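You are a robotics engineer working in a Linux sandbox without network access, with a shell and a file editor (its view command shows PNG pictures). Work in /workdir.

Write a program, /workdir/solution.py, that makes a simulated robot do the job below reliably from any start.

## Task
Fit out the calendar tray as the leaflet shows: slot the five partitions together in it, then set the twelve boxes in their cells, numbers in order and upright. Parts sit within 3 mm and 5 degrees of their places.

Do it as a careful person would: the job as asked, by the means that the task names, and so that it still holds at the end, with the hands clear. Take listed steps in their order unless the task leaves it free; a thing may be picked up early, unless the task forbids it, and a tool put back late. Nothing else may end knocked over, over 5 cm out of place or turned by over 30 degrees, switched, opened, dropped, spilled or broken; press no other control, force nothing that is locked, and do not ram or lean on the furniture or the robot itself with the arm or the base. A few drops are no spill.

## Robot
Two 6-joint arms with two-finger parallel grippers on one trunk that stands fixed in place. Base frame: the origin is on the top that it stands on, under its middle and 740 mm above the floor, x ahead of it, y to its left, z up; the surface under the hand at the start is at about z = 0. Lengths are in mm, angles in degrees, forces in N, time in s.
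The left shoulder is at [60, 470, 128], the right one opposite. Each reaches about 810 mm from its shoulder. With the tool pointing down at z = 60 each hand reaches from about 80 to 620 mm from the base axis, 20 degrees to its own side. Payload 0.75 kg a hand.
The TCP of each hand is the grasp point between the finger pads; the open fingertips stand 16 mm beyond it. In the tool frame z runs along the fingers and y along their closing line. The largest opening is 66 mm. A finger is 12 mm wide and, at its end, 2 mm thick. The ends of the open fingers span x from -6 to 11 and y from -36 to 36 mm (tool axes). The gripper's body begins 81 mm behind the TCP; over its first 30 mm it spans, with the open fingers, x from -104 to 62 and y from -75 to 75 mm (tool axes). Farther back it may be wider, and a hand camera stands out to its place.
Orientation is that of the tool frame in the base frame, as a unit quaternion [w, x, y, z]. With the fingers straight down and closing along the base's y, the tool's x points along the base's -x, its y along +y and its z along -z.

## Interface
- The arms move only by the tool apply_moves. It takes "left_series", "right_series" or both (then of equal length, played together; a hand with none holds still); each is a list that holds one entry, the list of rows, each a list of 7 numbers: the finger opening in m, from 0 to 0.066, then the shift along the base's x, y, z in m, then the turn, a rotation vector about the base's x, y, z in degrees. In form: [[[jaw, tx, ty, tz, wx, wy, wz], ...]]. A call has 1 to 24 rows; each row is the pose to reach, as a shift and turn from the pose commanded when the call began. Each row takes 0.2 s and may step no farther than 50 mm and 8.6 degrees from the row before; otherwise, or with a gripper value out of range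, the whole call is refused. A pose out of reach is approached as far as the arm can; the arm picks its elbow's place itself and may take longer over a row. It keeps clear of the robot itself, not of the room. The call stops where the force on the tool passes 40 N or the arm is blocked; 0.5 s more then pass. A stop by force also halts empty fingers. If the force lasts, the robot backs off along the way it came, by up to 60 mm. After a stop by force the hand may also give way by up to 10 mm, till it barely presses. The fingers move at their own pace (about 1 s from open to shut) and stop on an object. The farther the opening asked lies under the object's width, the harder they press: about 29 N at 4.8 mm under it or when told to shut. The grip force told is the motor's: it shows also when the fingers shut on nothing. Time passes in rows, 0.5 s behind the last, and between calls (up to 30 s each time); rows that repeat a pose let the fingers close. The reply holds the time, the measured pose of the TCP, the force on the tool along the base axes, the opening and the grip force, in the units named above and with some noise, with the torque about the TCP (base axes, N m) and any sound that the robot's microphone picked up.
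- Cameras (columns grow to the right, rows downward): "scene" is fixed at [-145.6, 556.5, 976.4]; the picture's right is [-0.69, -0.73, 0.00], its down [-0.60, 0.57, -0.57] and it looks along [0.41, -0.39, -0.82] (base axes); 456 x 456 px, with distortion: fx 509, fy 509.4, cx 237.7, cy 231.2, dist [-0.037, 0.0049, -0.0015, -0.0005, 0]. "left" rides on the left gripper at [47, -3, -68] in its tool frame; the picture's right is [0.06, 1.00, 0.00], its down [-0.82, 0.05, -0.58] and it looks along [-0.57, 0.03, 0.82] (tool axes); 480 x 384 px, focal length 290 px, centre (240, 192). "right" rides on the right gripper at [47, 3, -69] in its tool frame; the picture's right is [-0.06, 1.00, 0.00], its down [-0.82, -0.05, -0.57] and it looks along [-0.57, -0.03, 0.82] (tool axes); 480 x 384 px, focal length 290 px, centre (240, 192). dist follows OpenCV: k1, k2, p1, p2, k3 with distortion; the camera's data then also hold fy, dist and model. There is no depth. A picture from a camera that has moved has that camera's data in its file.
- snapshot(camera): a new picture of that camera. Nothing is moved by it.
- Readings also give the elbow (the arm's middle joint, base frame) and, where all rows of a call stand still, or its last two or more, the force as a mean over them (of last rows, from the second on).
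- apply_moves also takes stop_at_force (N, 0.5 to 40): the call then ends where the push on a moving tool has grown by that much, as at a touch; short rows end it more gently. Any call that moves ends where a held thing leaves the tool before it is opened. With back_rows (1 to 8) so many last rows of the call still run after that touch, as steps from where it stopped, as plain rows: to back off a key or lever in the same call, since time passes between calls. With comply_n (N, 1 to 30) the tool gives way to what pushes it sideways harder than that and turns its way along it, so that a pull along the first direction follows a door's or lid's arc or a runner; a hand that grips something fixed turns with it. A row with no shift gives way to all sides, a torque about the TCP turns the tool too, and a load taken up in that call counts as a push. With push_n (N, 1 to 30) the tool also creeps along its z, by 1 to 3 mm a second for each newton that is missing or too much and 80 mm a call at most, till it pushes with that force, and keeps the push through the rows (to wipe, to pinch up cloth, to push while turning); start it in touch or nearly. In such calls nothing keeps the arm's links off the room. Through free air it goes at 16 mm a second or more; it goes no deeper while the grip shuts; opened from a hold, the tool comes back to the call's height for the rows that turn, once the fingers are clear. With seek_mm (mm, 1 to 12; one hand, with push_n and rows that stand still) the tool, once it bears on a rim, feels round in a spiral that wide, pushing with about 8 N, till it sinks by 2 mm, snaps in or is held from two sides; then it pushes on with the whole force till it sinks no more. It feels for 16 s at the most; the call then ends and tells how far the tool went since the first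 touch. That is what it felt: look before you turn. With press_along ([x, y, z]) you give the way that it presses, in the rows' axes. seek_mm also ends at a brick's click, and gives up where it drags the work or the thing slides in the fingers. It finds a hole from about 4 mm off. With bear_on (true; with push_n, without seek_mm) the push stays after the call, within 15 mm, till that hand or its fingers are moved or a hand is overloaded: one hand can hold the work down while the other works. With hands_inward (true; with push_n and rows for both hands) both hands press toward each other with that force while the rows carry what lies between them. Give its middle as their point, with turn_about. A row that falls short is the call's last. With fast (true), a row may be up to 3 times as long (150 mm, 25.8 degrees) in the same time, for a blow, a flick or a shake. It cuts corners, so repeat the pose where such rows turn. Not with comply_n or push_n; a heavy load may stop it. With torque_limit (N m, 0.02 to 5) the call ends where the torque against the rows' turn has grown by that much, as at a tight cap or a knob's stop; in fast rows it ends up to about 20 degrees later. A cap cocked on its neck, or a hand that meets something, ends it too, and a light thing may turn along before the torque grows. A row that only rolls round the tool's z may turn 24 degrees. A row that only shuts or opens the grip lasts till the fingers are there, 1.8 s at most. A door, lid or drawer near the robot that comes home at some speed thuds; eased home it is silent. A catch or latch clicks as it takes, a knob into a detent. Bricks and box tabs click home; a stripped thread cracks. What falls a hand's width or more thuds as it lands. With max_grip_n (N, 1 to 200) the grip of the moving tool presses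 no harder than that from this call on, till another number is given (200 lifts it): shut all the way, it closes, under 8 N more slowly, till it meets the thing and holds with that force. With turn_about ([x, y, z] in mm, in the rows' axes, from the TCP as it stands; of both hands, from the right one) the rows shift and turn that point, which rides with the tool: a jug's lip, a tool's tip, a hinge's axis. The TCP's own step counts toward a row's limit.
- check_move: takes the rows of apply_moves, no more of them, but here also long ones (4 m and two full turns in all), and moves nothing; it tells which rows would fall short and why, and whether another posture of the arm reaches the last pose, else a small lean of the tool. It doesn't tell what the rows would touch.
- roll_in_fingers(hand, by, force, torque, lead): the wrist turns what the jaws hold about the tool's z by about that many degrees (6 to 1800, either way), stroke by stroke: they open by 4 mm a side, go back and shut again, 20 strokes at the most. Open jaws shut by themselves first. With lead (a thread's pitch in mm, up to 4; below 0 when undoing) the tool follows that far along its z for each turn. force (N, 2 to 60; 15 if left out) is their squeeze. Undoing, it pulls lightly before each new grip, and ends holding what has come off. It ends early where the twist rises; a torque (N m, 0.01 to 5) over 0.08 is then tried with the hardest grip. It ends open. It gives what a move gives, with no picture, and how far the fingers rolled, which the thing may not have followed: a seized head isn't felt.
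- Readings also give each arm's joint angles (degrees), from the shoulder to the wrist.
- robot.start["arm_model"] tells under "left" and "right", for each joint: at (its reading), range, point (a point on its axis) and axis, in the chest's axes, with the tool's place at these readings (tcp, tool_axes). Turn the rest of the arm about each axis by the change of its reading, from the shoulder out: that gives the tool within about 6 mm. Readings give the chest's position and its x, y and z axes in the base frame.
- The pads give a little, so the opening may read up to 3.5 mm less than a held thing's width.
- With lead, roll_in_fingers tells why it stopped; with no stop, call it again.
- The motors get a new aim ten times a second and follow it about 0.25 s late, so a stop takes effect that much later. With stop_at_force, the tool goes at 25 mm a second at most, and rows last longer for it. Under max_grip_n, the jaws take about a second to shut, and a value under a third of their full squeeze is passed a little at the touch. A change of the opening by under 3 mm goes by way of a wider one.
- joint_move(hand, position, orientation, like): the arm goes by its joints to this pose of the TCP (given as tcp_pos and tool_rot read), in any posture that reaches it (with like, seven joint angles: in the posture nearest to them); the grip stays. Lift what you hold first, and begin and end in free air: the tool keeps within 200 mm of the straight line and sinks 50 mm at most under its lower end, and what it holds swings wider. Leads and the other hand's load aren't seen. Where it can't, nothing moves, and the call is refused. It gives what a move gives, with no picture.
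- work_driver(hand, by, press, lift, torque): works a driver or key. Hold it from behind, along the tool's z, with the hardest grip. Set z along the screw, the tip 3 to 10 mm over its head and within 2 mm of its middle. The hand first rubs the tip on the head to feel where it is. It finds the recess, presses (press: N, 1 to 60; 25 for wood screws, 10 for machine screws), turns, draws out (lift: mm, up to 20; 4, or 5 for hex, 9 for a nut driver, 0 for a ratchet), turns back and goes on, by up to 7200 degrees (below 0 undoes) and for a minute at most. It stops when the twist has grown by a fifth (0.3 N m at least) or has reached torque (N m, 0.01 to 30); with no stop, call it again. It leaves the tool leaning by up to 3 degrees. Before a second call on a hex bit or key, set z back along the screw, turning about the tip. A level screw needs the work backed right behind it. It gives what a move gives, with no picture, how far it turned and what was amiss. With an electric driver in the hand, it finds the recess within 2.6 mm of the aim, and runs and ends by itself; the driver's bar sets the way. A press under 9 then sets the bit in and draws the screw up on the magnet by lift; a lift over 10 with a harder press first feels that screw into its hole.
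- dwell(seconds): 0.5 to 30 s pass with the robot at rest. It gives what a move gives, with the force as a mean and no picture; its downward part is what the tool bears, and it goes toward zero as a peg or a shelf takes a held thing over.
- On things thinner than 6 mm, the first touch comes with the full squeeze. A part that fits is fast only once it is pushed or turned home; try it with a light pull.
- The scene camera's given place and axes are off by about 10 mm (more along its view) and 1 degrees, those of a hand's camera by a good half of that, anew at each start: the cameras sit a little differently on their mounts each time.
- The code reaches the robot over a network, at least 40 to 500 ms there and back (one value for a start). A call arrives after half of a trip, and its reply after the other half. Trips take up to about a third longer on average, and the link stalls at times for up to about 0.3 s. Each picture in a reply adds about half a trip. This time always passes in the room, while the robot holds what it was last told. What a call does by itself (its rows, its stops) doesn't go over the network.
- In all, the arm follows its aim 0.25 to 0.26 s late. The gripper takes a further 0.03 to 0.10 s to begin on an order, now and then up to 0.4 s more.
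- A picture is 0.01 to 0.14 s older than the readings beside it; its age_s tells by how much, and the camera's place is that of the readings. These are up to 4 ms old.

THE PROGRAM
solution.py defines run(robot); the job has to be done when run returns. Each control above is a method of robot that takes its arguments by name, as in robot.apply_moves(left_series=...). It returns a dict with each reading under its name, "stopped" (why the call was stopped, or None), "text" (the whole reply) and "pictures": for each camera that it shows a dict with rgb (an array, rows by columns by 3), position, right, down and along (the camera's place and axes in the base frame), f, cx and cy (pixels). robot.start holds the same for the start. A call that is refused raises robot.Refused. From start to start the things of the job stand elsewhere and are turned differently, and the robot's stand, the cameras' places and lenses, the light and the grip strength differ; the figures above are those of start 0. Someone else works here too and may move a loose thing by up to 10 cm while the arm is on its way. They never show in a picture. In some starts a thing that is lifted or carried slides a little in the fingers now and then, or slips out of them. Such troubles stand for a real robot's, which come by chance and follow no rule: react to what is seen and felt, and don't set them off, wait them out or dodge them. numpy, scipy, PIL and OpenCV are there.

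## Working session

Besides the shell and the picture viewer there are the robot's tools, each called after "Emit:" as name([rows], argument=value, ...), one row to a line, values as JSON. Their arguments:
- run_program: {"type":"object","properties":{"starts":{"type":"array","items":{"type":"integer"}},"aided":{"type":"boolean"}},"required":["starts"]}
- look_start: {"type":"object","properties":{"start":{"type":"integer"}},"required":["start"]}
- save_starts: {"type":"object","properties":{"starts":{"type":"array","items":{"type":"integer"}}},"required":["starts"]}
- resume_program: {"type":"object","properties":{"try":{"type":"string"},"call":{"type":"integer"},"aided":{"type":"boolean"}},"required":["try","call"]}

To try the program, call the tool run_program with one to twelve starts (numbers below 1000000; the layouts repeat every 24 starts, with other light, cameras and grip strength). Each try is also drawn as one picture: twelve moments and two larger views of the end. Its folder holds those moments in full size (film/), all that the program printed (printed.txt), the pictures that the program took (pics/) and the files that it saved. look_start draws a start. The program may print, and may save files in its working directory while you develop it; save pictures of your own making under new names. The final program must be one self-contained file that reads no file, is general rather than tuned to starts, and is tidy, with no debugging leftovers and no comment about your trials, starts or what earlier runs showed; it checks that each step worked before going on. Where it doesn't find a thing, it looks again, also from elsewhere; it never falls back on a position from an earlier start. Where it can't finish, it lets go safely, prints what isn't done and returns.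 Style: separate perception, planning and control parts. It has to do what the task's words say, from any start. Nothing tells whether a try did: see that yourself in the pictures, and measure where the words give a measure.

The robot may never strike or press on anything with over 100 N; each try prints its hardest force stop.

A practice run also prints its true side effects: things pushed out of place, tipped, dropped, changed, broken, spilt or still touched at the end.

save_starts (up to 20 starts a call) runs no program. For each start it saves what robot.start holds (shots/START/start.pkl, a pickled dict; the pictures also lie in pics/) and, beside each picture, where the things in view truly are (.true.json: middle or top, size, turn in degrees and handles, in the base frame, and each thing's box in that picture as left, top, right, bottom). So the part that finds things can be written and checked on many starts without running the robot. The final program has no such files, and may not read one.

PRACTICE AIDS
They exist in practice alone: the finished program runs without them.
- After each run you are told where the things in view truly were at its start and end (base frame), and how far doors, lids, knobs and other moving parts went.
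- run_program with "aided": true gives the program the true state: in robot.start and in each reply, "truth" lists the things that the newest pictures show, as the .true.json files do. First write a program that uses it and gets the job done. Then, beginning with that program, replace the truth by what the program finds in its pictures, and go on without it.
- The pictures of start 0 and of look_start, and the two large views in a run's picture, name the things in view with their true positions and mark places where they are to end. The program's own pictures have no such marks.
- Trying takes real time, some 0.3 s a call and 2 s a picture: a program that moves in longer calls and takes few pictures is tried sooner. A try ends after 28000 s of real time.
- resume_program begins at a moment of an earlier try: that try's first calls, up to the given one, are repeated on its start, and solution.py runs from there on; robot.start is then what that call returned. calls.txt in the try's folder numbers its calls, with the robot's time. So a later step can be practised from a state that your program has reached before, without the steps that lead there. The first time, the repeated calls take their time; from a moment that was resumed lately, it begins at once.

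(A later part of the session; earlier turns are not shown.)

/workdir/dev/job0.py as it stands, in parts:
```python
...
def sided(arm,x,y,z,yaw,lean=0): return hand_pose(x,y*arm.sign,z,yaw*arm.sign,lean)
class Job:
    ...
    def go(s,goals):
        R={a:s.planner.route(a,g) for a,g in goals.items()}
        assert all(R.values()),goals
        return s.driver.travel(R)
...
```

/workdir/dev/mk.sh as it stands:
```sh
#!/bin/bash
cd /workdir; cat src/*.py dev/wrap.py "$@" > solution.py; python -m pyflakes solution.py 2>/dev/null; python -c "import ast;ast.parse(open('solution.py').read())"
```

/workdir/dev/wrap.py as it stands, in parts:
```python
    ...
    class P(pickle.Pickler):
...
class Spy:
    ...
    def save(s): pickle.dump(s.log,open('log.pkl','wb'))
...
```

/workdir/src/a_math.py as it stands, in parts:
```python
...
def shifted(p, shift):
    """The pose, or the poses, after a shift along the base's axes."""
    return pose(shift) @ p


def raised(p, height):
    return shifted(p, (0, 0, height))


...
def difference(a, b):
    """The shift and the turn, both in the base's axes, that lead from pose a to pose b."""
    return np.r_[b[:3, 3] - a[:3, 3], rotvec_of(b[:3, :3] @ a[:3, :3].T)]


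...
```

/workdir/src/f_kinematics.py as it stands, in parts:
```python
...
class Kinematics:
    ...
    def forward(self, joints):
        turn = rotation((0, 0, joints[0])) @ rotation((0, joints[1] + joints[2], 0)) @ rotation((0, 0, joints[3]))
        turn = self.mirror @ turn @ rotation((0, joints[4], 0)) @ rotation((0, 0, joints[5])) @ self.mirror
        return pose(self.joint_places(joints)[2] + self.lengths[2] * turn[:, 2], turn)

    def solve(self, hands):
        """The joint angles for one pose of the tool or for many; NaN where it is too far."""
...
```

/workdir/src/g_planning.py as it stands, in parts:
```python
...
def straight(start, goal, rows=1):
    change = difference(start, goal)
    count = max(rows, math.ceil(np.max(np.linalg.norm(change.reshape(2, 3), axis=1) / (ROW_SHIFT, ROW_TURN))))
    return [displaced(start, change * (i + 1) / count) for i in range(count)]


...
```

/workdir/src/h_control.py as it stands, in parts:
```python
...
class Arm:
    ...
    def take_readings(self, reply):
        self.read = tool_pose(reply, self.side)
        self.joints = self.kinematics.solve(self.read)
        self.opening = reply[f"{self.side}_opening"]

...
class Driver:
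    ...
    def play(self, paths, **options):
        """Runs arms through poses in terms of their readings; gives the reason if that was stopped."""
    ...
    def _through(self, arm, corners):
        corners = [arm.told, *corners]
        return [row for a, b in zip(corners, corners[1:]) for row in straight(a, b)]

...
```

Emit:
run_program(starts=[0,7,33], aided=true)

```text
start 0: the program ran to its end; ended at 108 s after 47 calls; force stops 0; side effects: none; picture: runs/010_start0/film.png
truly, at the start (base frame, mm): long partition middle [440.0, 395.0, 21.0], turned -102.0 degrees; long partition middle [475.0, 388.0, 21.0], turned -102.0 degrees; short partition middle [401.0, -223.0, 21.0], turned -87.0 degrees; short partition middle [437.0, -221.0, 21.0], turned -87.0 degrees; short partition middle [473.0, -219.0, 21.0], turned -87.0 degrees; number one box middle [474.0, -67.0, 26.0], turned 38.0 degrees; number two box middle [245.0, 292.0, 26.0], turned 142.0 degrees; number three box middle [511.0, -353.0, 26.0], turned 52.0 degrees; number four box middle [226.0, -267.0, 26.0], turned 1.0 degrees; number five box middle [161.0, 117.0, 26.0], turned 85.0 degrees; number six box middle [302.0, -155.0, 26.0], turned -115.0 degrees; number seven box middle [461.0, 219.0, 26.0], turned 120.0 degrees; number eight box middle [485.0, 26.0, 26.0], turned 174.0 degrees; number nine box middle [131.0, -87.0, 26.0], turned -97.0 degrees; number ten box middle [232.0, 442.0, 26.0], turned -118.0 degrees; number eleven box middle [370.0, -355.0, 26.0], turned 74.0 degrees
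truly, at the end (base frame, mm): long partition middle [440.0, 395.0, 21.0], turned -102.0 degrees; long partition middle [475.0, 388.0, 21.0], turned -102.0 degrees; short partition middle [401.0, -223.0, 21.0], turned -87.0 degrees; short partition middle [437.0, -221.0, 21.0], turned -87.0 degrees; short partition middle [473.0, -219.0, 21.0], turned -87.0 degrees; number one box middle [474.0, -67.0, 26.0], turned 38.0 degrees; number two box middle [245.0, 292.0, 26.0], turned 142.0 degrees; number three box middle [511.0, -353.0, 26.0], turned 52.0 degrees; number four box middle [226.0, -267.0, 26.0], turned 1.0 degrees; number five box middle [161.0, 117.0, 26.0], turned 85.0 degrees; number six box middle [302.0, -155.0, 26.0], turned -115.0 degrees; number seven box middle [461.0, 219.0, 26.0], turned 120.0 degrees; number eight box middle [485.0, 26.0, 26.0], turned 174.0 degrees; number nine box middle [131.0, -87.0, 26.0], turned -97.0 degrees; number ten box middle [232.0, 442.0, 26.0], turned -118.0 degrees; number eleven box middle [370.0, -355.0, 26.0], turned 74.0 degrees

start 7: the program ran to its end; ended at 98 s after 47 calls; force stops 0; side effects: none; picture: runs/010_start7/film.png
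truly, at the start (base frame, mm): long partition middle [447.0, 310.0, 21.0], turned -90.0 degrees; long partition middle [483.0, 310.0, 21.0], turned -90.0 degrees; short partition middle [413.0, -269.0, 21.0], turned -90.0 degrees; short partition middle [449.0, -269.0, 21.0], turned -90.0 degrees; short partition middle [485.0, -269.0, 21.0], turned -90.0 degrees; number two box middle [270.0, 506.0, 26.0], turned 87.0 degrees; number three box middle [130.0, -233.0, 26.0], turned 17.0 degrees; number four box middle [148.0, 5.0, 26.0], turned 142.0 degrees; number five box middle [354.0, 241.0, 26.0], turned 77.0 degrees; number six box middle [407.0, -406.0, 26.0], turned 67.0 degrees; number seven box middle [170.0, 122.0, 26.0], turned 42.0 degrees; number eight box middle [475.0, 20.0, 26.0], turned 105.0 degrees; number nine box middle [329.0, -220.0, 26.0], turned -78.0 degrees; number ten box middle [372.0, 471.0, 26.0], turned -20.0 degrees; number eleven box middle [245.0, -341.0, 26.0], turned -48.0 degrees; number twelve box middle [159.0, 361.0, 26.0], turned -47.0 degrees
truly, at the end (base frame, mm): long partition middle [447.0, 310.0, 21.0], turned -90.0 degrees; long partition middle [483.0, 310.0, 21.0], turned -90.0 degrees; short partition middle [413.0, -269.0, 21.0], turned -90.0 degrees; short partition middle [449.0, -269.0, 21.0], turned -90.0 degrees; short partition middle [485.0, -269.0, 21.0], turned -90.0 degrees; number one box middle [254.0, -230.0, 26.0], turned -3.0 degrees; number two box middle [270.0, 506.0, 26.0], turned 87.0 degrees; number three box middle [130.0, -233.0, 26.0], turned 17.0 degrees; number four box middle [148.0, 5.0, 26.0], turned 142.0 degrees; number five box middle [354.0, 241.0, 26.0], turned 77.0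 degrees; number six box middle [407.0, -406.0, 26.0], turned 67.0 degrees; number seven box middle [170.0, 122.0, 26.0], turned 42.0 degrees; number eight box middle [475.0, 20.0, 26.0], turned 105.0 degrees; number nine box middle [329.0, -220.0, 26.0], turned -78.0 degrees; number ten box middle [372.0, 471.0, 26.0], turned -20.0 degrees; number eleven box middle [245.0, -341.0, 26.0], turned -48.0 degrees

start 33: the program ran to its end; ended at 102 s after 47 calls; force stops 0; side effects: none; picture: runs/010_start33/film.png
truly, at the start (base frame, mm): long partition middle [438.0, 385.0, 21.0], turned -84.0 degrees; long partition middle [474.0, 388.0, 21.0], turned -84.0 degrees; short partition middle [372.0, -236.0, 21.0], turned -110.0 degrees; short partition middle [406.0, -248.0, 21.0], turned -110.0 degrees; short partition middle [440.0, -260.0, 21.0], turned -110.0 degrees; number one box middle [483.0, 23.0, 26.0], turned 105.0 degrees; number two box middle [314.0, 346.0, 26.0], turned -177.0 degrees; number three box middle [515.0, -374.0, 26.0], turned -176.0 degrees; number four box middle [162.0, -121.0, 26.0], turned 115.0 degrees; number five box middle [192.0, 562.0, 26.0], turned 83.0 degrees; number six box middle [160.0, -317.0, 26.0], turned 24.0 degrees; number seven box middle [251.0, 479.0, 26.0], turned -104.0 degrees; number eight box middle [179.0, 215.0, 26.0], turned -159.0 degrees; number nine box middle [431.0, -416.0, 26.0], turned 51.0 degrees; number ten box middle [361.0, 247.0, 26.0], turned -63.0 degrees; number eleven box middle [237.0, -442.0, 26.0], turned 103.0 degrees
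truly, at the end (base frame, mm): long partition middle [438.0, 385.0, 21.0], turned -84.0 degrees; long partition middle [474.0, 388.0, 21.0], turned -84.0 degrees; short partition middle [372.0, -236.0, 21.0], turned -110.0 degrees; short partition middle [406.0, -248.0, 21.0], turned -110.0 degrees; short partition middle [440.0, -260.0, 21.0], turned -110.0 degrees; number one box middle [483.0, 23.0, 26.0], turned 105.0 degrees; number two box middle [314.0, 346.0, 26.0], turned -177.0 degrees; number three box middle [515.0, -374.0, 26.0], turned -176.0 degrees; number four box middle [162.0, -121.0, 26.0], turned 115.0 degrees; number five box middle [192.0, 562.0, 26.0], turned 83.0 degrees; number six box middle [160.0, -317.0, 26.0], turned 24.0 degrees; number seven box middle [251.0, 479.0, 26.0], turned -104.0 degrees; number eight box middle [179.0, 215.0, 26.0], turned -159.0 degrees; number nine box middle [431.0, -416.0, 26.0], turned 51.0 degrees; number ten box middle [361.0, 247.0, 26.0], turned -63.0 degrees; number eleven box middle [237.0, -442.0, 26.0], turned 103.0 degrees
```

```bash
cd /workdir; cat runs/010_start0/dev.txt | head -5; python - <<'E'
import numpy as np
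np.set_printoptions(linewidth=200,suppress=True,precision=2)
for s in (0,7,33):
    O=np.load(f'runs/010_start{s}/out.npy').reshape(6,6,2,-1)
    for a in (0,1):
        if s==0 and a==0:
            for p in (0,1): print(O[p,:,a][:,[0,7,8,9,10,11,12,13,14,15,16,17,18]])
        print(s,'lr'[a])
        for p in range(6):
            o=O[p,:,a]; P=o[[0,1,3]]; M=o[[2,4]]; ep,em=P[:,7:13].mean(0),M[:,7:13].mean(0)
            print('  ',np.round(o[0,2:4]),'g',(ep+em)/2,'b',(ep-em)/2,'sd',P[:,13:].std(0,ddof=1),'long',(o[5,13:16]-P[:,13:16].mean(0)).round(1))
E
```

```text
[[ 1.    0.22 -0.41  0.75  0.15 -0.56  0.1  -2.47 -0.04 -1.78 -0.24 -0.09 -0.08]
 [ 1.   -0.12  0.22 -0.01  0.3  -0.05  0.09  0.01 -0.53 -1.03 -0.13  0.31  0.3 ]
 [-1.   -0.33 -1.83 -0.95  0.02  0.53 -0.41  2.79 -0.2  13.61 -1.37 -1.79 -0.08]
 [ 1.    0.26  0.06  0.16  0.16 -0.12  0.4  -1.35 -1.2  -1.14 -0.06  0.18  0.19]
 [-1.    0.29 -1.6  -0.7  -0.45  0.    0.13  2.57 -1.83 11.13 -1.07 -2.08 -0.29]
 [ 1.    0.41  0.07  0.13  0.17 -0.29  0.69 -1.25 -2.27 -1.01 -0.19  0.03  0.32]]
[[ 1.    0.07 -0.58  0.29  0.19 -0.2   0.2  -1.32 -0.43  3.19 -0.47 -0.24  0.16]
 [ 1.    0.22 -0.15 -0.05  0.14 -0.11  0.41 -1.14 -2.04  1.46 -0.31 -0.14  0.2 ]
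 [-1.   -0.05 -2.47 -0.17 -0.15 -0.39 -0.36  1.7  -0.36 20.75 -1.94 -2.34 -0.33]
 [ 1.    0.12  0.05 -0.2   0.15 -0.03  0.16 -0.3  -1.73  0.64 -0.23 -0.03  0.06]
 [-1.   -0.11 -2.58 -0.28 -0.04 -0.33 -0.19  1.79 -0.28 22.12 -2.14 -2.37 -0.08]
 [ 1.    0.06 -0.21 -0.08  0.23 -0.09  0.24 -0.42 -1.32  2.11 -0.43 -0.14  0.21]]
0 l
   [-13. 119.] g [ 0.05 -0.88 -0.26 -0.01  0.01  0.03] b [ 0.07  0.84  0.56  0.21 -0.26  0.17] sd [1.24 0.59 0.4  0.09 0.2  0.19] long [ 0.  -1.7  0.3]
   [21. 76.] g [ 0.03 -1.37 -0.11  0.03 -0.24 -0.01] b [0.11 1.15 0.12 0.13 0.13 0.26] sd [0.54 0.86 1.3  0.12 0.11 0.07] long [0.5 0.1 0.3]
   [  0. 106.] g [ 0.05 -0.98 -0.47  0.08  0.05  0.1 ] b [ 0.25  0.91  0.6   0.06 -0.27  0.38] sd [0.85 1.36 0.75 0.16 0.13 0.08] long [1.9 0.5 0.4]
   [20. 79.] g [ 0.06 -1.28 -0.28  0.12 -0.19 -0.03] b [0.09 1.23 0.22 0.11 0.05 0.21] sd [0.34 0.68 0.27 0.26 0.09 0.08] long [-1.4 -0.7 -0.5]
   [20. 79.] g [ 0.14 -1.11 -0.5  -0.03 -0.18  0.11] b [ 0.11  1.16  0.42  0.23 -0.25  0.22] sd [0.49 1.12 0.92 0.09 0.14 0.17] long [-0.7  1.6 -0.5]
   [-24. 129.] g [-0.18 -0.67 -0.34  0.04  0.07 -0.16] b [ 0.08  0.62  0.48  0.12 -0.27  0.18] sd [0.26 0.65 0.69 0.09 0.06 0.11] long [-0.7 -1.9 -0.3]
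0 r
   [-13. 119.] g [-0.08 -0.74 -0.25  0.07 -0.04 -0.13] b [ 0.14  0.79  0.31  0.2  -0.15  0.02] sd [0.5  0.34 0.24 0.06 0.1  0.15] long [-0.4  0.7 -0.7]
   [21. 77.] g [ 0.01 -1.37 -0.38  0.11  0.05 -0.09] b [ 0.19  1.22  0.22  0.1  -0.1   0.23] sd [0.58 1.05 0.41 0.05 0.13 0.1 ] long [ 2.1 -3.4 -0.3]
   [  0. 106.] g [ 0.05 -1.11 -0.14  0.01 -0.07  0.07] b [ 0.07  0.89  0.39  0.2  -0.18  0.15] sd [0.95 0.94 0.87 0.1  0.18 0.04] long [ 1.  -0.6  1.3]
   [20. 78.] g [ 0.05 -1.41 -0.18  0.12 -0.02 -0.07] b [ 0.14  0.95  0.67  0.18 -0.39  0.17] sd [0.52 0.78 0.91 0.25 0.18 0.1 ] long [ 3.1 -0.9  1. ]
   [20. 79.] g [-0.14 -1.37 -0.29  0.24 -0.03 -0.21] b [ 0.17  1.06  0.43  0.14 -0.23  0.24] sd [0.4  0.56 0.27 0.03 0.03 0.09] long [ 1.1  0.6 -0.1]
   [-25. 129.] g [ 0.09 -0.52 -0.32 -0.03  0.03  0.14] b [ 0.17  0.63  0.34  0.07 -0.14  0.18] sd [0.52 0.28 0.61 0.09 0.13 0.18] long [-0.1 -0.5  0.3]
7 l
   [-13. 119.] g [-0.06 -0.79 -0.14  0.12 -0.25 -0.16] b [ 0.06  0.86  0.28  0.11 -0.16  0.15] sd [0.69 0.19 0.28 0.16 0.04 0.23] long [-0.5 -1.1 -0.1]
   [21. 76.] g [ 0.01 -1.35 -0.46  0.03  0.1  -0.  ] b [ 0.14  1.16  0.49  0.13 -0.26  0.08] sd [0.88 0.86 0.23 0.09 0.07 0.08] long [-0.  -0.6  2.5]
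   [  0. 106.] g [ 0.07 -1.   -0.44  0.06  0.04  0.09] b [ 0.23  0.93  0.51  0.06 -0.31  0.38] sd [0.18 0.28 0.84 0.03 0.22 0.05] long [1.  1.  0.1]
   [20. 79.] g [ 0.09 -1.31 -0.48  0.15  0.11  0.13] b [ 0.13  1.    0.78  0.16 -0.41  0.13] sd [0.84 0.56 1.42 0.08 0.25 0.11] long [0.6 0.5 0.6]
   [20. 79.] g [-0.04 -1.47 -0.37  0.13 -0.05  0.06] b [ 0.21  0.91  0.63  0.15 -0.38  0.29] sd [1.07 0.82 1.99 0.28 0.24 0.1 ] long [ 1.   0.3 -1.6]
   [-24. 129.] g [-0.07 -0.39 -0.42  0.03  0.01 -0.11] b [ 0.06  0.68  0.43  0.2  -0.24  0.1 ] sd [1.09 0.65 0.8  0.08 0.19 0.16] long [-1.7  0.4  0.1]
7 r
   [-13. 119.] g [-0.05 -0.67 -0.37  0.07 -0.09  0.08] b [ 0.14  0.86  0.46  0.21 -0.18  0.19] sd [1.66 0.31 0.88 0.12 0.13 0.11] long [ 0. -0.  0.]
   [21. 77.] g [-0.03 -1.44 -0.26  0.05 -0.08 -0.04] b [ 0.11  1.15  0.39  0.15 -0.06  0.12] sd [1.32 0.17 0.54 0.17 0.2  0.02] long [2.  0.  0.5]
   [  0. 106.] g [-0.03 -1.07 -0.36  0.01 -0.01  0.01] b [ 0.18  0.99  0.34  0.14 -0.11  0.25] sd [1.15 0.34 0.34 0.13 0.13 0.12] long [ 0.4  0.2 -0.4]
   [20. 78.] g [-0.09 -1.32 -0.34  0.21  0.07 -0.16] b [ 0.26  1.13  0.37  0.08 -0.19  0.27] sd [0.97 2.27 1.35 0.17 0.13 0.1 ] long [ 0.7 -0.1 -0.2]
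   [20. 79.] g [-0.02 -1.4  -0.1   0.16 -0.32  0.04] b [ 0.07  1.22  0.18  0.26 -0.06  0.13] sd [0.35 1.06 0.78 0.07 0.03 0.1 ] long [-0.6 -0.7 -0.1]
   [-25. 129.] g [-0.11 -0.51 -0.28 -0.   -0.11 -0.16] b [ 0.08  0.74  0.48  0.06 -0.27  0.08] sd [0.21 0.47 0.35 0.06 0.11 0.19] long [-0.6  1.9  0.8]
33 l
   [-13. 119.] g [ 0.   -0.6  -0.44  0.1  -0.07  0.09] b [ 0.03  0.7   0.48  0.12 -0.16 -0.1 ] sd [2.02 0.9  0.23 0.15 0.12 0.14] long [ 1.  -1.6  1.9]
   [21. 76.] g [-0.05 -1.27 -0.32  0.08 -0.1   0.01] b [ 0.12  1.15  0.3   0.23 -0.08  0.04] sd [0.28 0.4  0.48 0.04 0.05 0.03] long [ 0.8 -0.9  2. ]
   [  0. 106.] g [-0.06 -0.99 -0.36  0.04 -0.08  0.01] b [ 0.19  0.81  0.65  0.08 -0.31  0.26] sd [0.44 0.8  0.51 0.03 0.15 0.18] long [-0.1 -0.3  0.3]
   [20. 79.] g [ 0.14 -1.32 -0.41  0.12 -0.05  0.04] b [ 0.08  1.23  0.33  0.23 -0.07  0.11] sd [0.95 0.65 0.92 0.11 0.09 0.13] long [-1.2  0.1  0.1]
   [20. 79.] g [ 0.06 -1.4  -0.24  0.26 -0.1  -0.06] b [ 0.13  1.17  0.23  0.17 -0.04  0.23] sd [0.75 0.95 0.85 0.09 0.04 0.14] long [-0.5 -1.7 -0.7]
   [-24. 129.] g [ 0.12 -0.5  -0.34 -0.03  0.    0.13] b [ 0.17  0.7   0.25  0.09 -0.02  0.21] sd [1.04 0.67 0.77 0.19 0.21 0.07] long [ 0.7  0.9 -1.7]
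33 r
   [-13. 119.] g [-0.2  -0.73 -0.26  0.08 -0.09 -0.18] b [ 0.16  0.82  0.37  0.16 -0.18  0.17] sd [0.18 0.82 0.18 0.12 0.13 0.14] long [1.1 0.2 1.1]
   [21. 77.] g [-0.03 -1.38 -0.47  0.02  0.05 -0.11] b [ 0.13  1.15  0.38  0.19 -0.23  0.18] sd [0.32 0.89 0.53 0.14 0.03 0.05] long [ 0.  -1.2  0.2]
   [  0. 106.] g [ 0.   -1.01 -0.35  0.13  0.04 -0.03] b [ 0.04  1.04  0.2   0.11 -0.08  0.18] sd [1.16 0.68 0.32 0.14 0.08 0.06] long [-1.3  1.1 -0.5]
   [20. 78.] g [-0.01 -1.28 -0.27  0.12 -0.17 -0.15] b [0.04 1.12 0.1  0.14 0.07 0.14] sd [0.85 0.71 0.8  0.14 0.33 0.12] long [-1.2  1.5 -1.1]
   [20. 79.] g [ 0.05 -1.43 -0.37  0.04 -0.05  0.07] b [ 0.12  1.12  0.57  0.2  -0.23  0.2 ] sd [0.45 1.09 1.16 0.06 0.09 0.16] long [ 0.9 -0.2  1.4]
   [-25. 129.] g [-0.03 -0.63 -0.34 -0.03 -0.03 -0.05] b [ 0.01  0.72  0.3   0.17 -0.09  0.03] sd [0.56 0.61 0.52 0.16 0.22 0.14] long [0.7 1.  0.2]
```

```bash
cd /workdir; cat > dev/e7.py <<'E'
def quat(H):
    q=Rotation.from_matrix(H[:3,:3]).as_quat(); return [float(q[3]),*map(float,q[:3])]
def run(robot):
    r=Spy(robot); j=Job(r); d=j.driver; out=[]
    j.go({a:sided(a,280,-300,240,0) for a in j.arms})
    for a in j.arms:
        H=sided(a,280,-300,220,0); rep=r.joint_move(hand=a.side,position=H[:3,3].tolist(),orientation=quat(H)); a.told=H; a.take_readings(rep)
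    S=np.array([1.0,3.2,2.0,1.0,-3.0,1.0])
    p=(400,-160,120,90,0)
    j.go({a:sided(a,*p) for a in j.arms})
    for style in [(1,1,.6,.3,0,0),(1,1,.5,.3,.2,.15,.1,.05,0,0),(1,1,0,0,0),(1,1,.6,.3,0)+(0,)*8,(1,1,.6,.3,0)]:
        for dx in (0,0,0,0,.5,1,1.5,2,2.5,3,3,3):
            Q={a:a.kinematics.solve(shifted(sided(a,*p),(dx,0,0))) for a in j.arms}
            d.play({a:[a.kinematics.forward(Q[a]-S*t) for t in style] for a in j.arms})
            out.append([np.r_[dx,Q[a]-a.joints,difference(a.read,a.told)] for a in j.arms])
    np.save('out.npy',np.array(out))
E
dev/mk.sh dev/job0.py dev/e7.py
```

```text
(no output)
```

Emit:
run_program(starts=[0], aided=true)

```text
start 0: the program ran to its end; ended at 151 s after 64 calls; force stops 0; side effects: none; picture: runs/011_start0/film.png
truly, at the start (base frame, mm): long partition middle [440.0, 395.0, 21.0], turned -102.0 degrees; long partition middle [475.0, 388.0, 21.0], turned -102.0 degrees; short partition middle [401.0, -223.0, 21.0], turned -87.0 degrees; short partition middle [437.0, -221.0, 21.0], turned -87.0 degrees; short partition middle [473.0, -219.0, 21.0], turned -87.0 degrees; number one box middle [474.0, -67.0, 26.0], turned 38.0 degrees; number two box middle [245.0, 292.0, 26.0], turned 142.0 degrees; number three box middle [511.0, -353.0, 26.0], turned 52.0 degrees; number four box middle [226.0, -267.0, 26.0], turned 1.0 degrees; number five box middle [161.0, 117.0, 26.0], turned 85.0 degrees; number six box middle [302.0, -155.0, 26.0], turned -115.0 degrees; number seven box middle [461.0, 219.0, 26.0], turned 120.0 degrees; number eight box middle [485.0, 26.0, 26.0], turned 174.0 degrees; number nine box middle [131.0, -87.0, 26.0], turned -97.0 degrees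; number ten box middle [232.0, 442.0, 26.0], turned -118.0 degrees; number eleven box middle [370.0, -355.0, 26.0], turned 74.0 degrees
truly, at the end (base frame, mm): long partition middle [440.0, 395.0, 21.0], turned -102.0 degrees; long partition middle [475.0, 388.0, 21.0], turned -102.0 degrees; short partition middle [401.0, -223.0, 21.0], turned -87.0 degrees; short partition middle [437.0, -221.0, 21.0], turned -87.0 degrees; short partition middle [473.0, -219.0, 21.0], turned -87.0 degrees; number one box middle [474.0, -67.0, 26.0], turned 38.0 degrees; number two box middle [245.0, 292.0, 26.0], turned 142.0 degrees; number three box middle [511.0, -353.0, 26.0], turned 52.0 degrees; number four box middle [226.0, -267.0, 26.0], turned 1.0 degrees; number five box middle [161.0, 117.0, 26.0], turned 85.0 degrees; number six box middle [302.0, -155.0, 26.0], turned -115.0 degrees; number seven box middle [461.0, 219.0, 26.0], turned 120.0 degrees; number eight box middle [485.0, 26.0, 26.0], turned 174.0 degrees; number nine box middle [131.0, -87.0, 26.0], turned -97.0 degrees; number ten box middle [232.0, 442.0, 26.0], turned -118.0 degrees; number eleven box middle [370.0, -355.0, 26.0], turned 74.0 degrees
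```

```bash
cd /workdir; python - <<'E'
import numpy as np,glob
np.set_printoptions(linewidth=200,suppress=True,precision=2)
O=np.load(sorted(glob.glob('runs/*_start0/out.npy'))[-1]).reshape(5,12,2,-1)
print(O[0,:,1])
for s in range(5): print(s,'sd',O[s,:,0,1:].std(0),'\n     ',O[s,:,1,1:].std(0),'\n  x',O[s,:,1,7],'\n  y',O[s,:,1,8])
E
```

```text
[[ 0.    0.23 -0.52  0.59  0.14 -0.52  0.21 -2.2   1.2   1.2   0.41 -0.24 -0.  ]
 [ 0.    0.25 -0.2   0.09  0.14 -0.33  0.22 -1.1   2.4   1.2   0.41 -0.24 -0.  ]
 [ 0.    0.05 -0.32  0.14  0.13 -0.17  0.1  -0.6   0.6   1.8   0.32 -0.16 -0.08]
 [ 0.    0.1  -0.39  0.42  0.14 -0.48  0.23 -1.    0.8   1.    0.41 -0.24 -0.16]
 [ 0.5   0.18 -0.29  0.19  0.14 -0.36  0.31 -1.    1.7   1.3   0.41 -0.24 -0.16]
 [ 1.    0.19 -0.18 -0.06  0.14 -0.2   0.32 -0.6   2.2   1.8   0.41 -0.24 -0.16]
 [ 1.5   0.06 -0.22 -0.02  0.13 -0.09  0.19 -0.3   1.    1.9   0.32 -0.16 -0.16]
 [ 2.    0.35 -0.01 -0.25  0.03 -0.19  0.51 -0.6   3.4   1.4   0.32 -0.32 -0.16]
 [ 2.5   0.18 -0.27  0.01  0.03 -0.2   0.33 -0.5   1.6   2.1   0.32 -0.32 -0.16]
 [ 3.    0.27 -0.17 -0.09  0.25 -0.07  0.29 -1.5   2.7   1.8   0.4  -0.08 -0.08]
 [ 3.    0.22 -0.39  0.1   0.14 -0.17  0.27 -1.4   1.8   2.6   0.4  -0.24 -0.08]
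 [ 3.    0.02 -0.48  0.07  0.15 -0.16  0.07 -0.2   0.7   3.5   0.49 -0.32 -0.08]]
0 sd [0.12 0.13 0.18 0.08 0.18 0.21 0.98 0.74 1.11 0.11 0.08 0.18] 
      [0.1  0.14 0.22 0.06 0.14 0.11 0.55 0.84 0.67 0.05 0.07 0.06] 
  x [-2.2 -1.1 -0.6 -1.  -1.  -0.6 -0.3 -0.6 -0.5 -1.5 -1.4 -0.2] 
  y [1.2 2.4 0.6 0.8 1.7 2.2 1.  3.4 1.6 2.7 1.8 0.7]
1 sd [0.1  0.12 0.14 0.11 0.12 0.21 0.56 0.54 0.51 0.12 0.11 0.15] 
      [0.04 0.18 0.23 0.11 0.11 0.1  0.65 0.45 1.19 0.09 0.16 0.06] 
  x [-0.4  0.6  0.5  0.2 -0.6  0.3 -0.1 -0.8 -0.2  1.1  0.5  1.5] 
  y [1.  1.1 1.4 1.  1.3 1.6 0.5 0.6 1.  2.  1.3 2. ]
2 sd [0.19 0.42 0.59 0.19 0.38 0.26 1.88 1.45 1.8  0.13 0.18 0.14] 
      [0.16 0.18 0.43 0.15 0.26 0.2  1.46 1.08 1.1  0.13 0.14 0.09] 
  x [ 1.8  2.1 -0.3  0.8  0.  -0.1 -0.5  0.   1.  -0.4 -3.4 -2.1] 
  y [ 0.8  2.6  1.9  1.9  2.   2.4  0.7  0.8 -1.5  1.4  1.7  0.3]
3 sd [0.07 0.18 0.18 0.11 0.14 0.17 0.35 0.89 0.92 0.08 0.13 0.16] 
      [0.08 0.17 0.38 0.09 0.22 0.12 0.94 0.7  0.8  0.09 0.09 0.13] 
  x [-2.  -0.8 -1.5 -0.5 -1.3 -0.8 -1.5 -0.4 -0.8  1.9 -0.2 -0.7] 
  y [1.2 1.7 0.8 2.8 1.8 1.  1.8 3.  1.3 2.4 2.5 2.4]
4 sd [0.13 0.1  0.28 0.07 0.25 0.21 0.69 0.86 1.08 0.06 0.08 0.13] 
      [0.11 0.17 0.17 0.08 0.1  0.12 0.72 0.94 0.75 0.09 0.09 0.  ] 
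  x [-0.7 -0.7 -1.  -0.4 -0.4 -0.9 -0.2 -0.4 -2.6 -0.2  0.4 -1.4] 
  y [0.4 2.2 2.4 1.1 2.5 1.3 0.6 3.7 2.1 3.  2.3 2.6]
```

```bash
cd /workdir; cat > dev/e7.py <<'E'
def quat(H):
    q=Rotation.from_matrix(H[:3,:3]).as_quat(); return [float(q[3]),*map(float,q[:3])]
def run(robot):
    r=Spy(robot); j=Job(r); d=j.driver; out=[]
    j.go({a:sided(a,280,-300,240,0) for a in j.arms})
    for a in j.arms:
        H=sided(a,280,-300,220,0); rep=r.joint_move(hand=a.side,position=H[:3,3].tolist(),orientation=quat(H)); a.told=H; a.take_readings(rep)
    S=np.array([1.0,3.2,2.0,1.0,-3.0,1.0])
    p=(400,-160,170,90,0)
    j.go({a:sided(a,*p) for a in j.arms})
    rec=lambda:out.append([np.r_[a.kinematics.solve(a.told)-a.joints,difference(a.read,a.told)] for a in j.arms])
    for step,rows,hold in [(0,1,0),(0,6,0),(.5,1,0),(2,1,0),(5,5,0),(5,1,0),(6,20,0),(5,2,4)]:
        Q={a:a.kinematics.solve(sided(a,*p)) for a in j.arms}
        d.play({a:d._through(a,[a.kinematics.forward(Q[a]-S*t) for t in (1,1,.5,.3,.2,.15,.1,.05,0,0)]) for a in j.arms}); rec()
        for k in range(9):
            d.play({a:straight(a.told,raised(a.told,-step),rows)+[raised(a.told,-step)]*hold for a in j.arms}); rec()
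    np.save('out.npy',np.array(out))
E
dev/mk.sh dev/job0.py dev/e7.py
```

```text
(no output)
```

Emit:
run_program(starts=[0], aided=true)

```text
start 0: the program ran to its end; ended at 166 s after 84 calls; force stops 0; side effects: none; picture: runs/012_start0/film.png
truly, at the start (base frame, mm): long partition middle [440.0, 395.0, 21.0], turned -102.0 degrees; long partition middle [475.0, 388.0, 21.0], turned -102.0 degrees; short partition middle [401.0, -223.0, 21.0], turned -87.0 degrees; short partition middle [437.0, -221.0, 21.0], turned -87.0 degrees; short partition middle [473.0, -219.0, 21.0], turned -87.0 degrees; number one box middle [474.0, -67.0, 26.0], turned 38.0 degrees; number two box middle [245.0, 292.0, 26.0], turned 142.0 degrees; number three box middle [511.0, -353.0, 26.0], turned 52.0 degrees; number four box middle [226.0, -267.0, 26.0], turned 1.0 degrees; number five box middle [161.0, 117.0, 26.0], turned 85.0 degrees; number six box middle [302.0, -155.0, 26.0], turned -115.0 degrees; number seven box middle [461.0, 219.0, 26.0], turned 120.0 degrees; number eight box middle [485.0, 26.0, 26.0], turned 174.0 degrees; number nine box middle [131.0, -87.0, 26.0], turned -97.0 degrees; number ten box middle [232.0, 442.0, 26.0], turned -118.0 degrees; number eleven box middle [370.0, -355.0, 26.0], turned 74.0 degrees
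truly, at the end (base frame, mm): long partition middle [440.0, 395.0, 21.0], turned -102.0 degrees; long partition middle [475.0, 388.0, 21.0], turned -102.0 degrees; short partition middle [401.0, -223.0, 21.0], turned -87.0 degrees; short partition middle [437.0, -221.0, 21.0], turned -87.0 degrees; short partition middle [473.0, -219.0, 21.0], turned -87.0 degrees; number one box middle [474.0, -67.0, 26.0], turned 38.0 degrees; number two box middle [245.0, 292.0, 26.0], turned 142.0 degrees; number three box middle [511.0, -353.0, 26.0], turned 52.0 degrees; number four box middle [226.0, -267.0, 26.0], turned 1.0 degrees; number five box middle [161.0, 117.0, 26.0], turned 85.0 degrees; number six box middle [302.0, -155.0, 26.0], turned -115.0 degrees; number seven box middle [478.0, 168.0, 26.0], turned 121.0 degrees; number eight box middle [485.0, 26.0, 26.0], turned 174.0 degrees; number nine box middle [131.0, -87.0, 26.0], turned -97.0 degrees; number ten box middle [232.0, 442.0, 26.0], turned -118.0 degrees; number eleven box middle [370.0, -355.0, 26.0], turned 74.0 degrees
```

```bash
cd /workdir; python - <<'E'
import numpy as np,glob
np.set_printoptions(linewidth=200,suppress=True,precision=1)
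O=np.load(sorted(glob.glob('runs/*_start0/out.npy'))[-1]).reshape(8,10,2,-1)
for s,n in enumerate([(0,1,0),(0,6,0),(.5,1,0),(2,1,0),(5,5,0),(5,1,0),(6,20,0),(5,2,4)]):
    print(n)
    for k in range(3): print('  ','xyz'[k],O[s,:,0,6+k],O[s,:,1,6+k])
E
```

```text
(0, 1, 0)
   x [-2.  -1.9 -1.7 -1.6 -1.7 -1.6 -1.6 -1.5 -1.5 -1.4] [-0.   0.1 -0.   0.1  0.3  0.4  0.4  0.4  0.5  0.5]
   y [-1.2 -1.2 -1.  -1.  -0.9 -0.9 -0.9 -1.2 -1.2 -1.2] [1.4 1.4 1.6 1.6 1.4 1.4 1.3 1.5 1.5 1.5]
   z [1.2 1.6 2.  2.3 2.4 2.7 2.9 3.3 3.5 3.7] [2.8 3.2 3.5 3.8 4.  4.2 4.5 4.9 5.1 5.3]
(0, 6, 0)
   x [-0.8 -0.4 -0.3 -0.1  0.1  0.2  0.2  0.3  0.5  0.6] [-0.4 -0.  -0.   0.1  0.1  0.2  0.4  0.5  0.5  0.8]
   y [-1.4 -1.6 -1.2 -1.1 -1.2 -1.1 -0.9 -0.9 -1.  -1. ] [1.5 1.3 1.3 1.2 1.1 1.1 0.9 0.9 0.8 1. ]
   z [0.5 0.9 1.9 2.4 2.8 3.2 3.6 4.  4.4 4.8] [1.9 2.3 3.  3.4 3.7 4.  4.3 4.5 4.8 5.1]
(0.5, 1, 0)
   x [-0.1 -0.1 -0.2 -0.3 -0.3 -0.7 -0.4 -0.3 -0.4 -0.8] [0.9 0.8 0.9 1.  0.9 1.2 1.2 1.4 0.9 1. ]
   y [-1.  -1.  -0.9 -0.7 -0.7  0.  -0.5 -0.6 -0.8 -0.4] [0.6 0.5 0.4 0.4 0.2 0.6 0.6 0.5 0.2 0.3]
   z [1.7 1.5 2.8 2.5 2.3 2.1 2.6 2.4 2.3 2.1] [3.1 2.8 2.6 2.5 2.3 4.1 3.9 3.8 3.8 3.6]
(2, 1, 0)
   x [-0.8 -0.6 -0.4 -0.4 -0.1  0.2  0.1  0.   0.  -0.2] [-0.9 -0.9 -0.4 -0.  -0.5 -0.7 -0.4 -0.  -0.1 -0.2]
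   y [-1.  -0.9 -1.  -1.1 -1.3 -1.6 -1.4 -1.4 -1.2 -0.9] [1.1 0.9 1.4 1.  0.5 0.3 0.5 0.7 0.6 0.3]
   z [0.8 1.2 1.8 1.2 2.6 2.6 1.  2.6 2.  0.4] [1.9 0.7 2.5 2.1 1.4 1.8 2.5 3.4 3.1 2. ]
(5, 5, 0)
   x [-0.5 -0.5 -0.8  0.  -0.5 -0.3 -0.2  0.2  0.1 -0.6] [-0.5 -0.5 -0.5 -0.1 -0.3  0.8  0.1  0.1 -0.3  0.4]
   y [-0.9 -0.5 -0.1 -0.8 -0.3 -0.4 -0.5 -0.8 -0.8 -0.2] [1.1 0.9 0.8 1.  0.5 1.3 0.8 0.6 0.3 0.6]
   z [4.3 1.  1.4 1.6 0.1 1.6 0.  1.2 1.1 0.2] [1.6 2.1 1.1 2.7 1.3 3.7 1.6 1.9 2.8 2.2]
(5, 1, 0)
   x [-0.9 -0.3 -0.5  0.4  0.   0.2 -0.2 -0.2 -0.2  0. ] [-0.4 -0.6 -0.8 -0.8 -0.6 -0.3 -0.2 -0.6  0.2  0.1]
   y [-1.2 -1.   0.  -0.6 -0.2 -0.5  0.2 -0.1  0.  -0.2] [1.4 1.1 0.7 0.4 0.6 0.8 0.7 0.8 0.8 0.9]
   z [1.3 0.4 0.4 2.  1.2 1.5 0.7 0.1 0.7 0.9] [3.9 2.6 1.7 2.1 2.2 2.9 2.  2.2 2.  2. ]
(6, 20, 0)
   x [-0.7 -0.6  0.1  0.1  0.  -0.4 -0.1  0.1  0.1  0.5] [-1.   0.5 -0.4 -0.  -0.2  0.4  1.   1.   1.   0.3]
   y [-0.3 -0.5 -0.8 -0.9 -1.  -0.2 -0.3 -0.6 -0.6 -0.8] [0.4 0.9 0.5 0.7 0.3 0.7 1.2 0.9 0.7 0.1]
   z [0.2 0.8 3.3 2.4 2.5 2.2 1.1 1.2 2.5 1.4] [1.3 4.4 2.9 1.8 3.2 2.9 3.6 3.8 3.4 2. ]
(5, 2, 4)
   x [-0.8 -1.  -0.6 -0.9 -1.3 -0.6 -0.1  0.6  0.3 -0.2] [-0.  -0.   0.3 -0.   0.3 -0.3  0.3 -0.3  0.3 -0. ]
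   y [-1.8 -1.4 -1.5 -0.8  0.2 -0.2 -0.9 -1.3 -1.2 -0.7] [2.5 1.5 1.6 1.2 1.2 0.4 0.9 0.5 0.8 0.4]
   z [1.7 1.2 1.2 0.4 1.3 2.2 2.1 2.3 0.9 1.6] [3.7 2.7 3.6 2.6 2.6 1.7 3.3 2.9 3.2 2.6]
```

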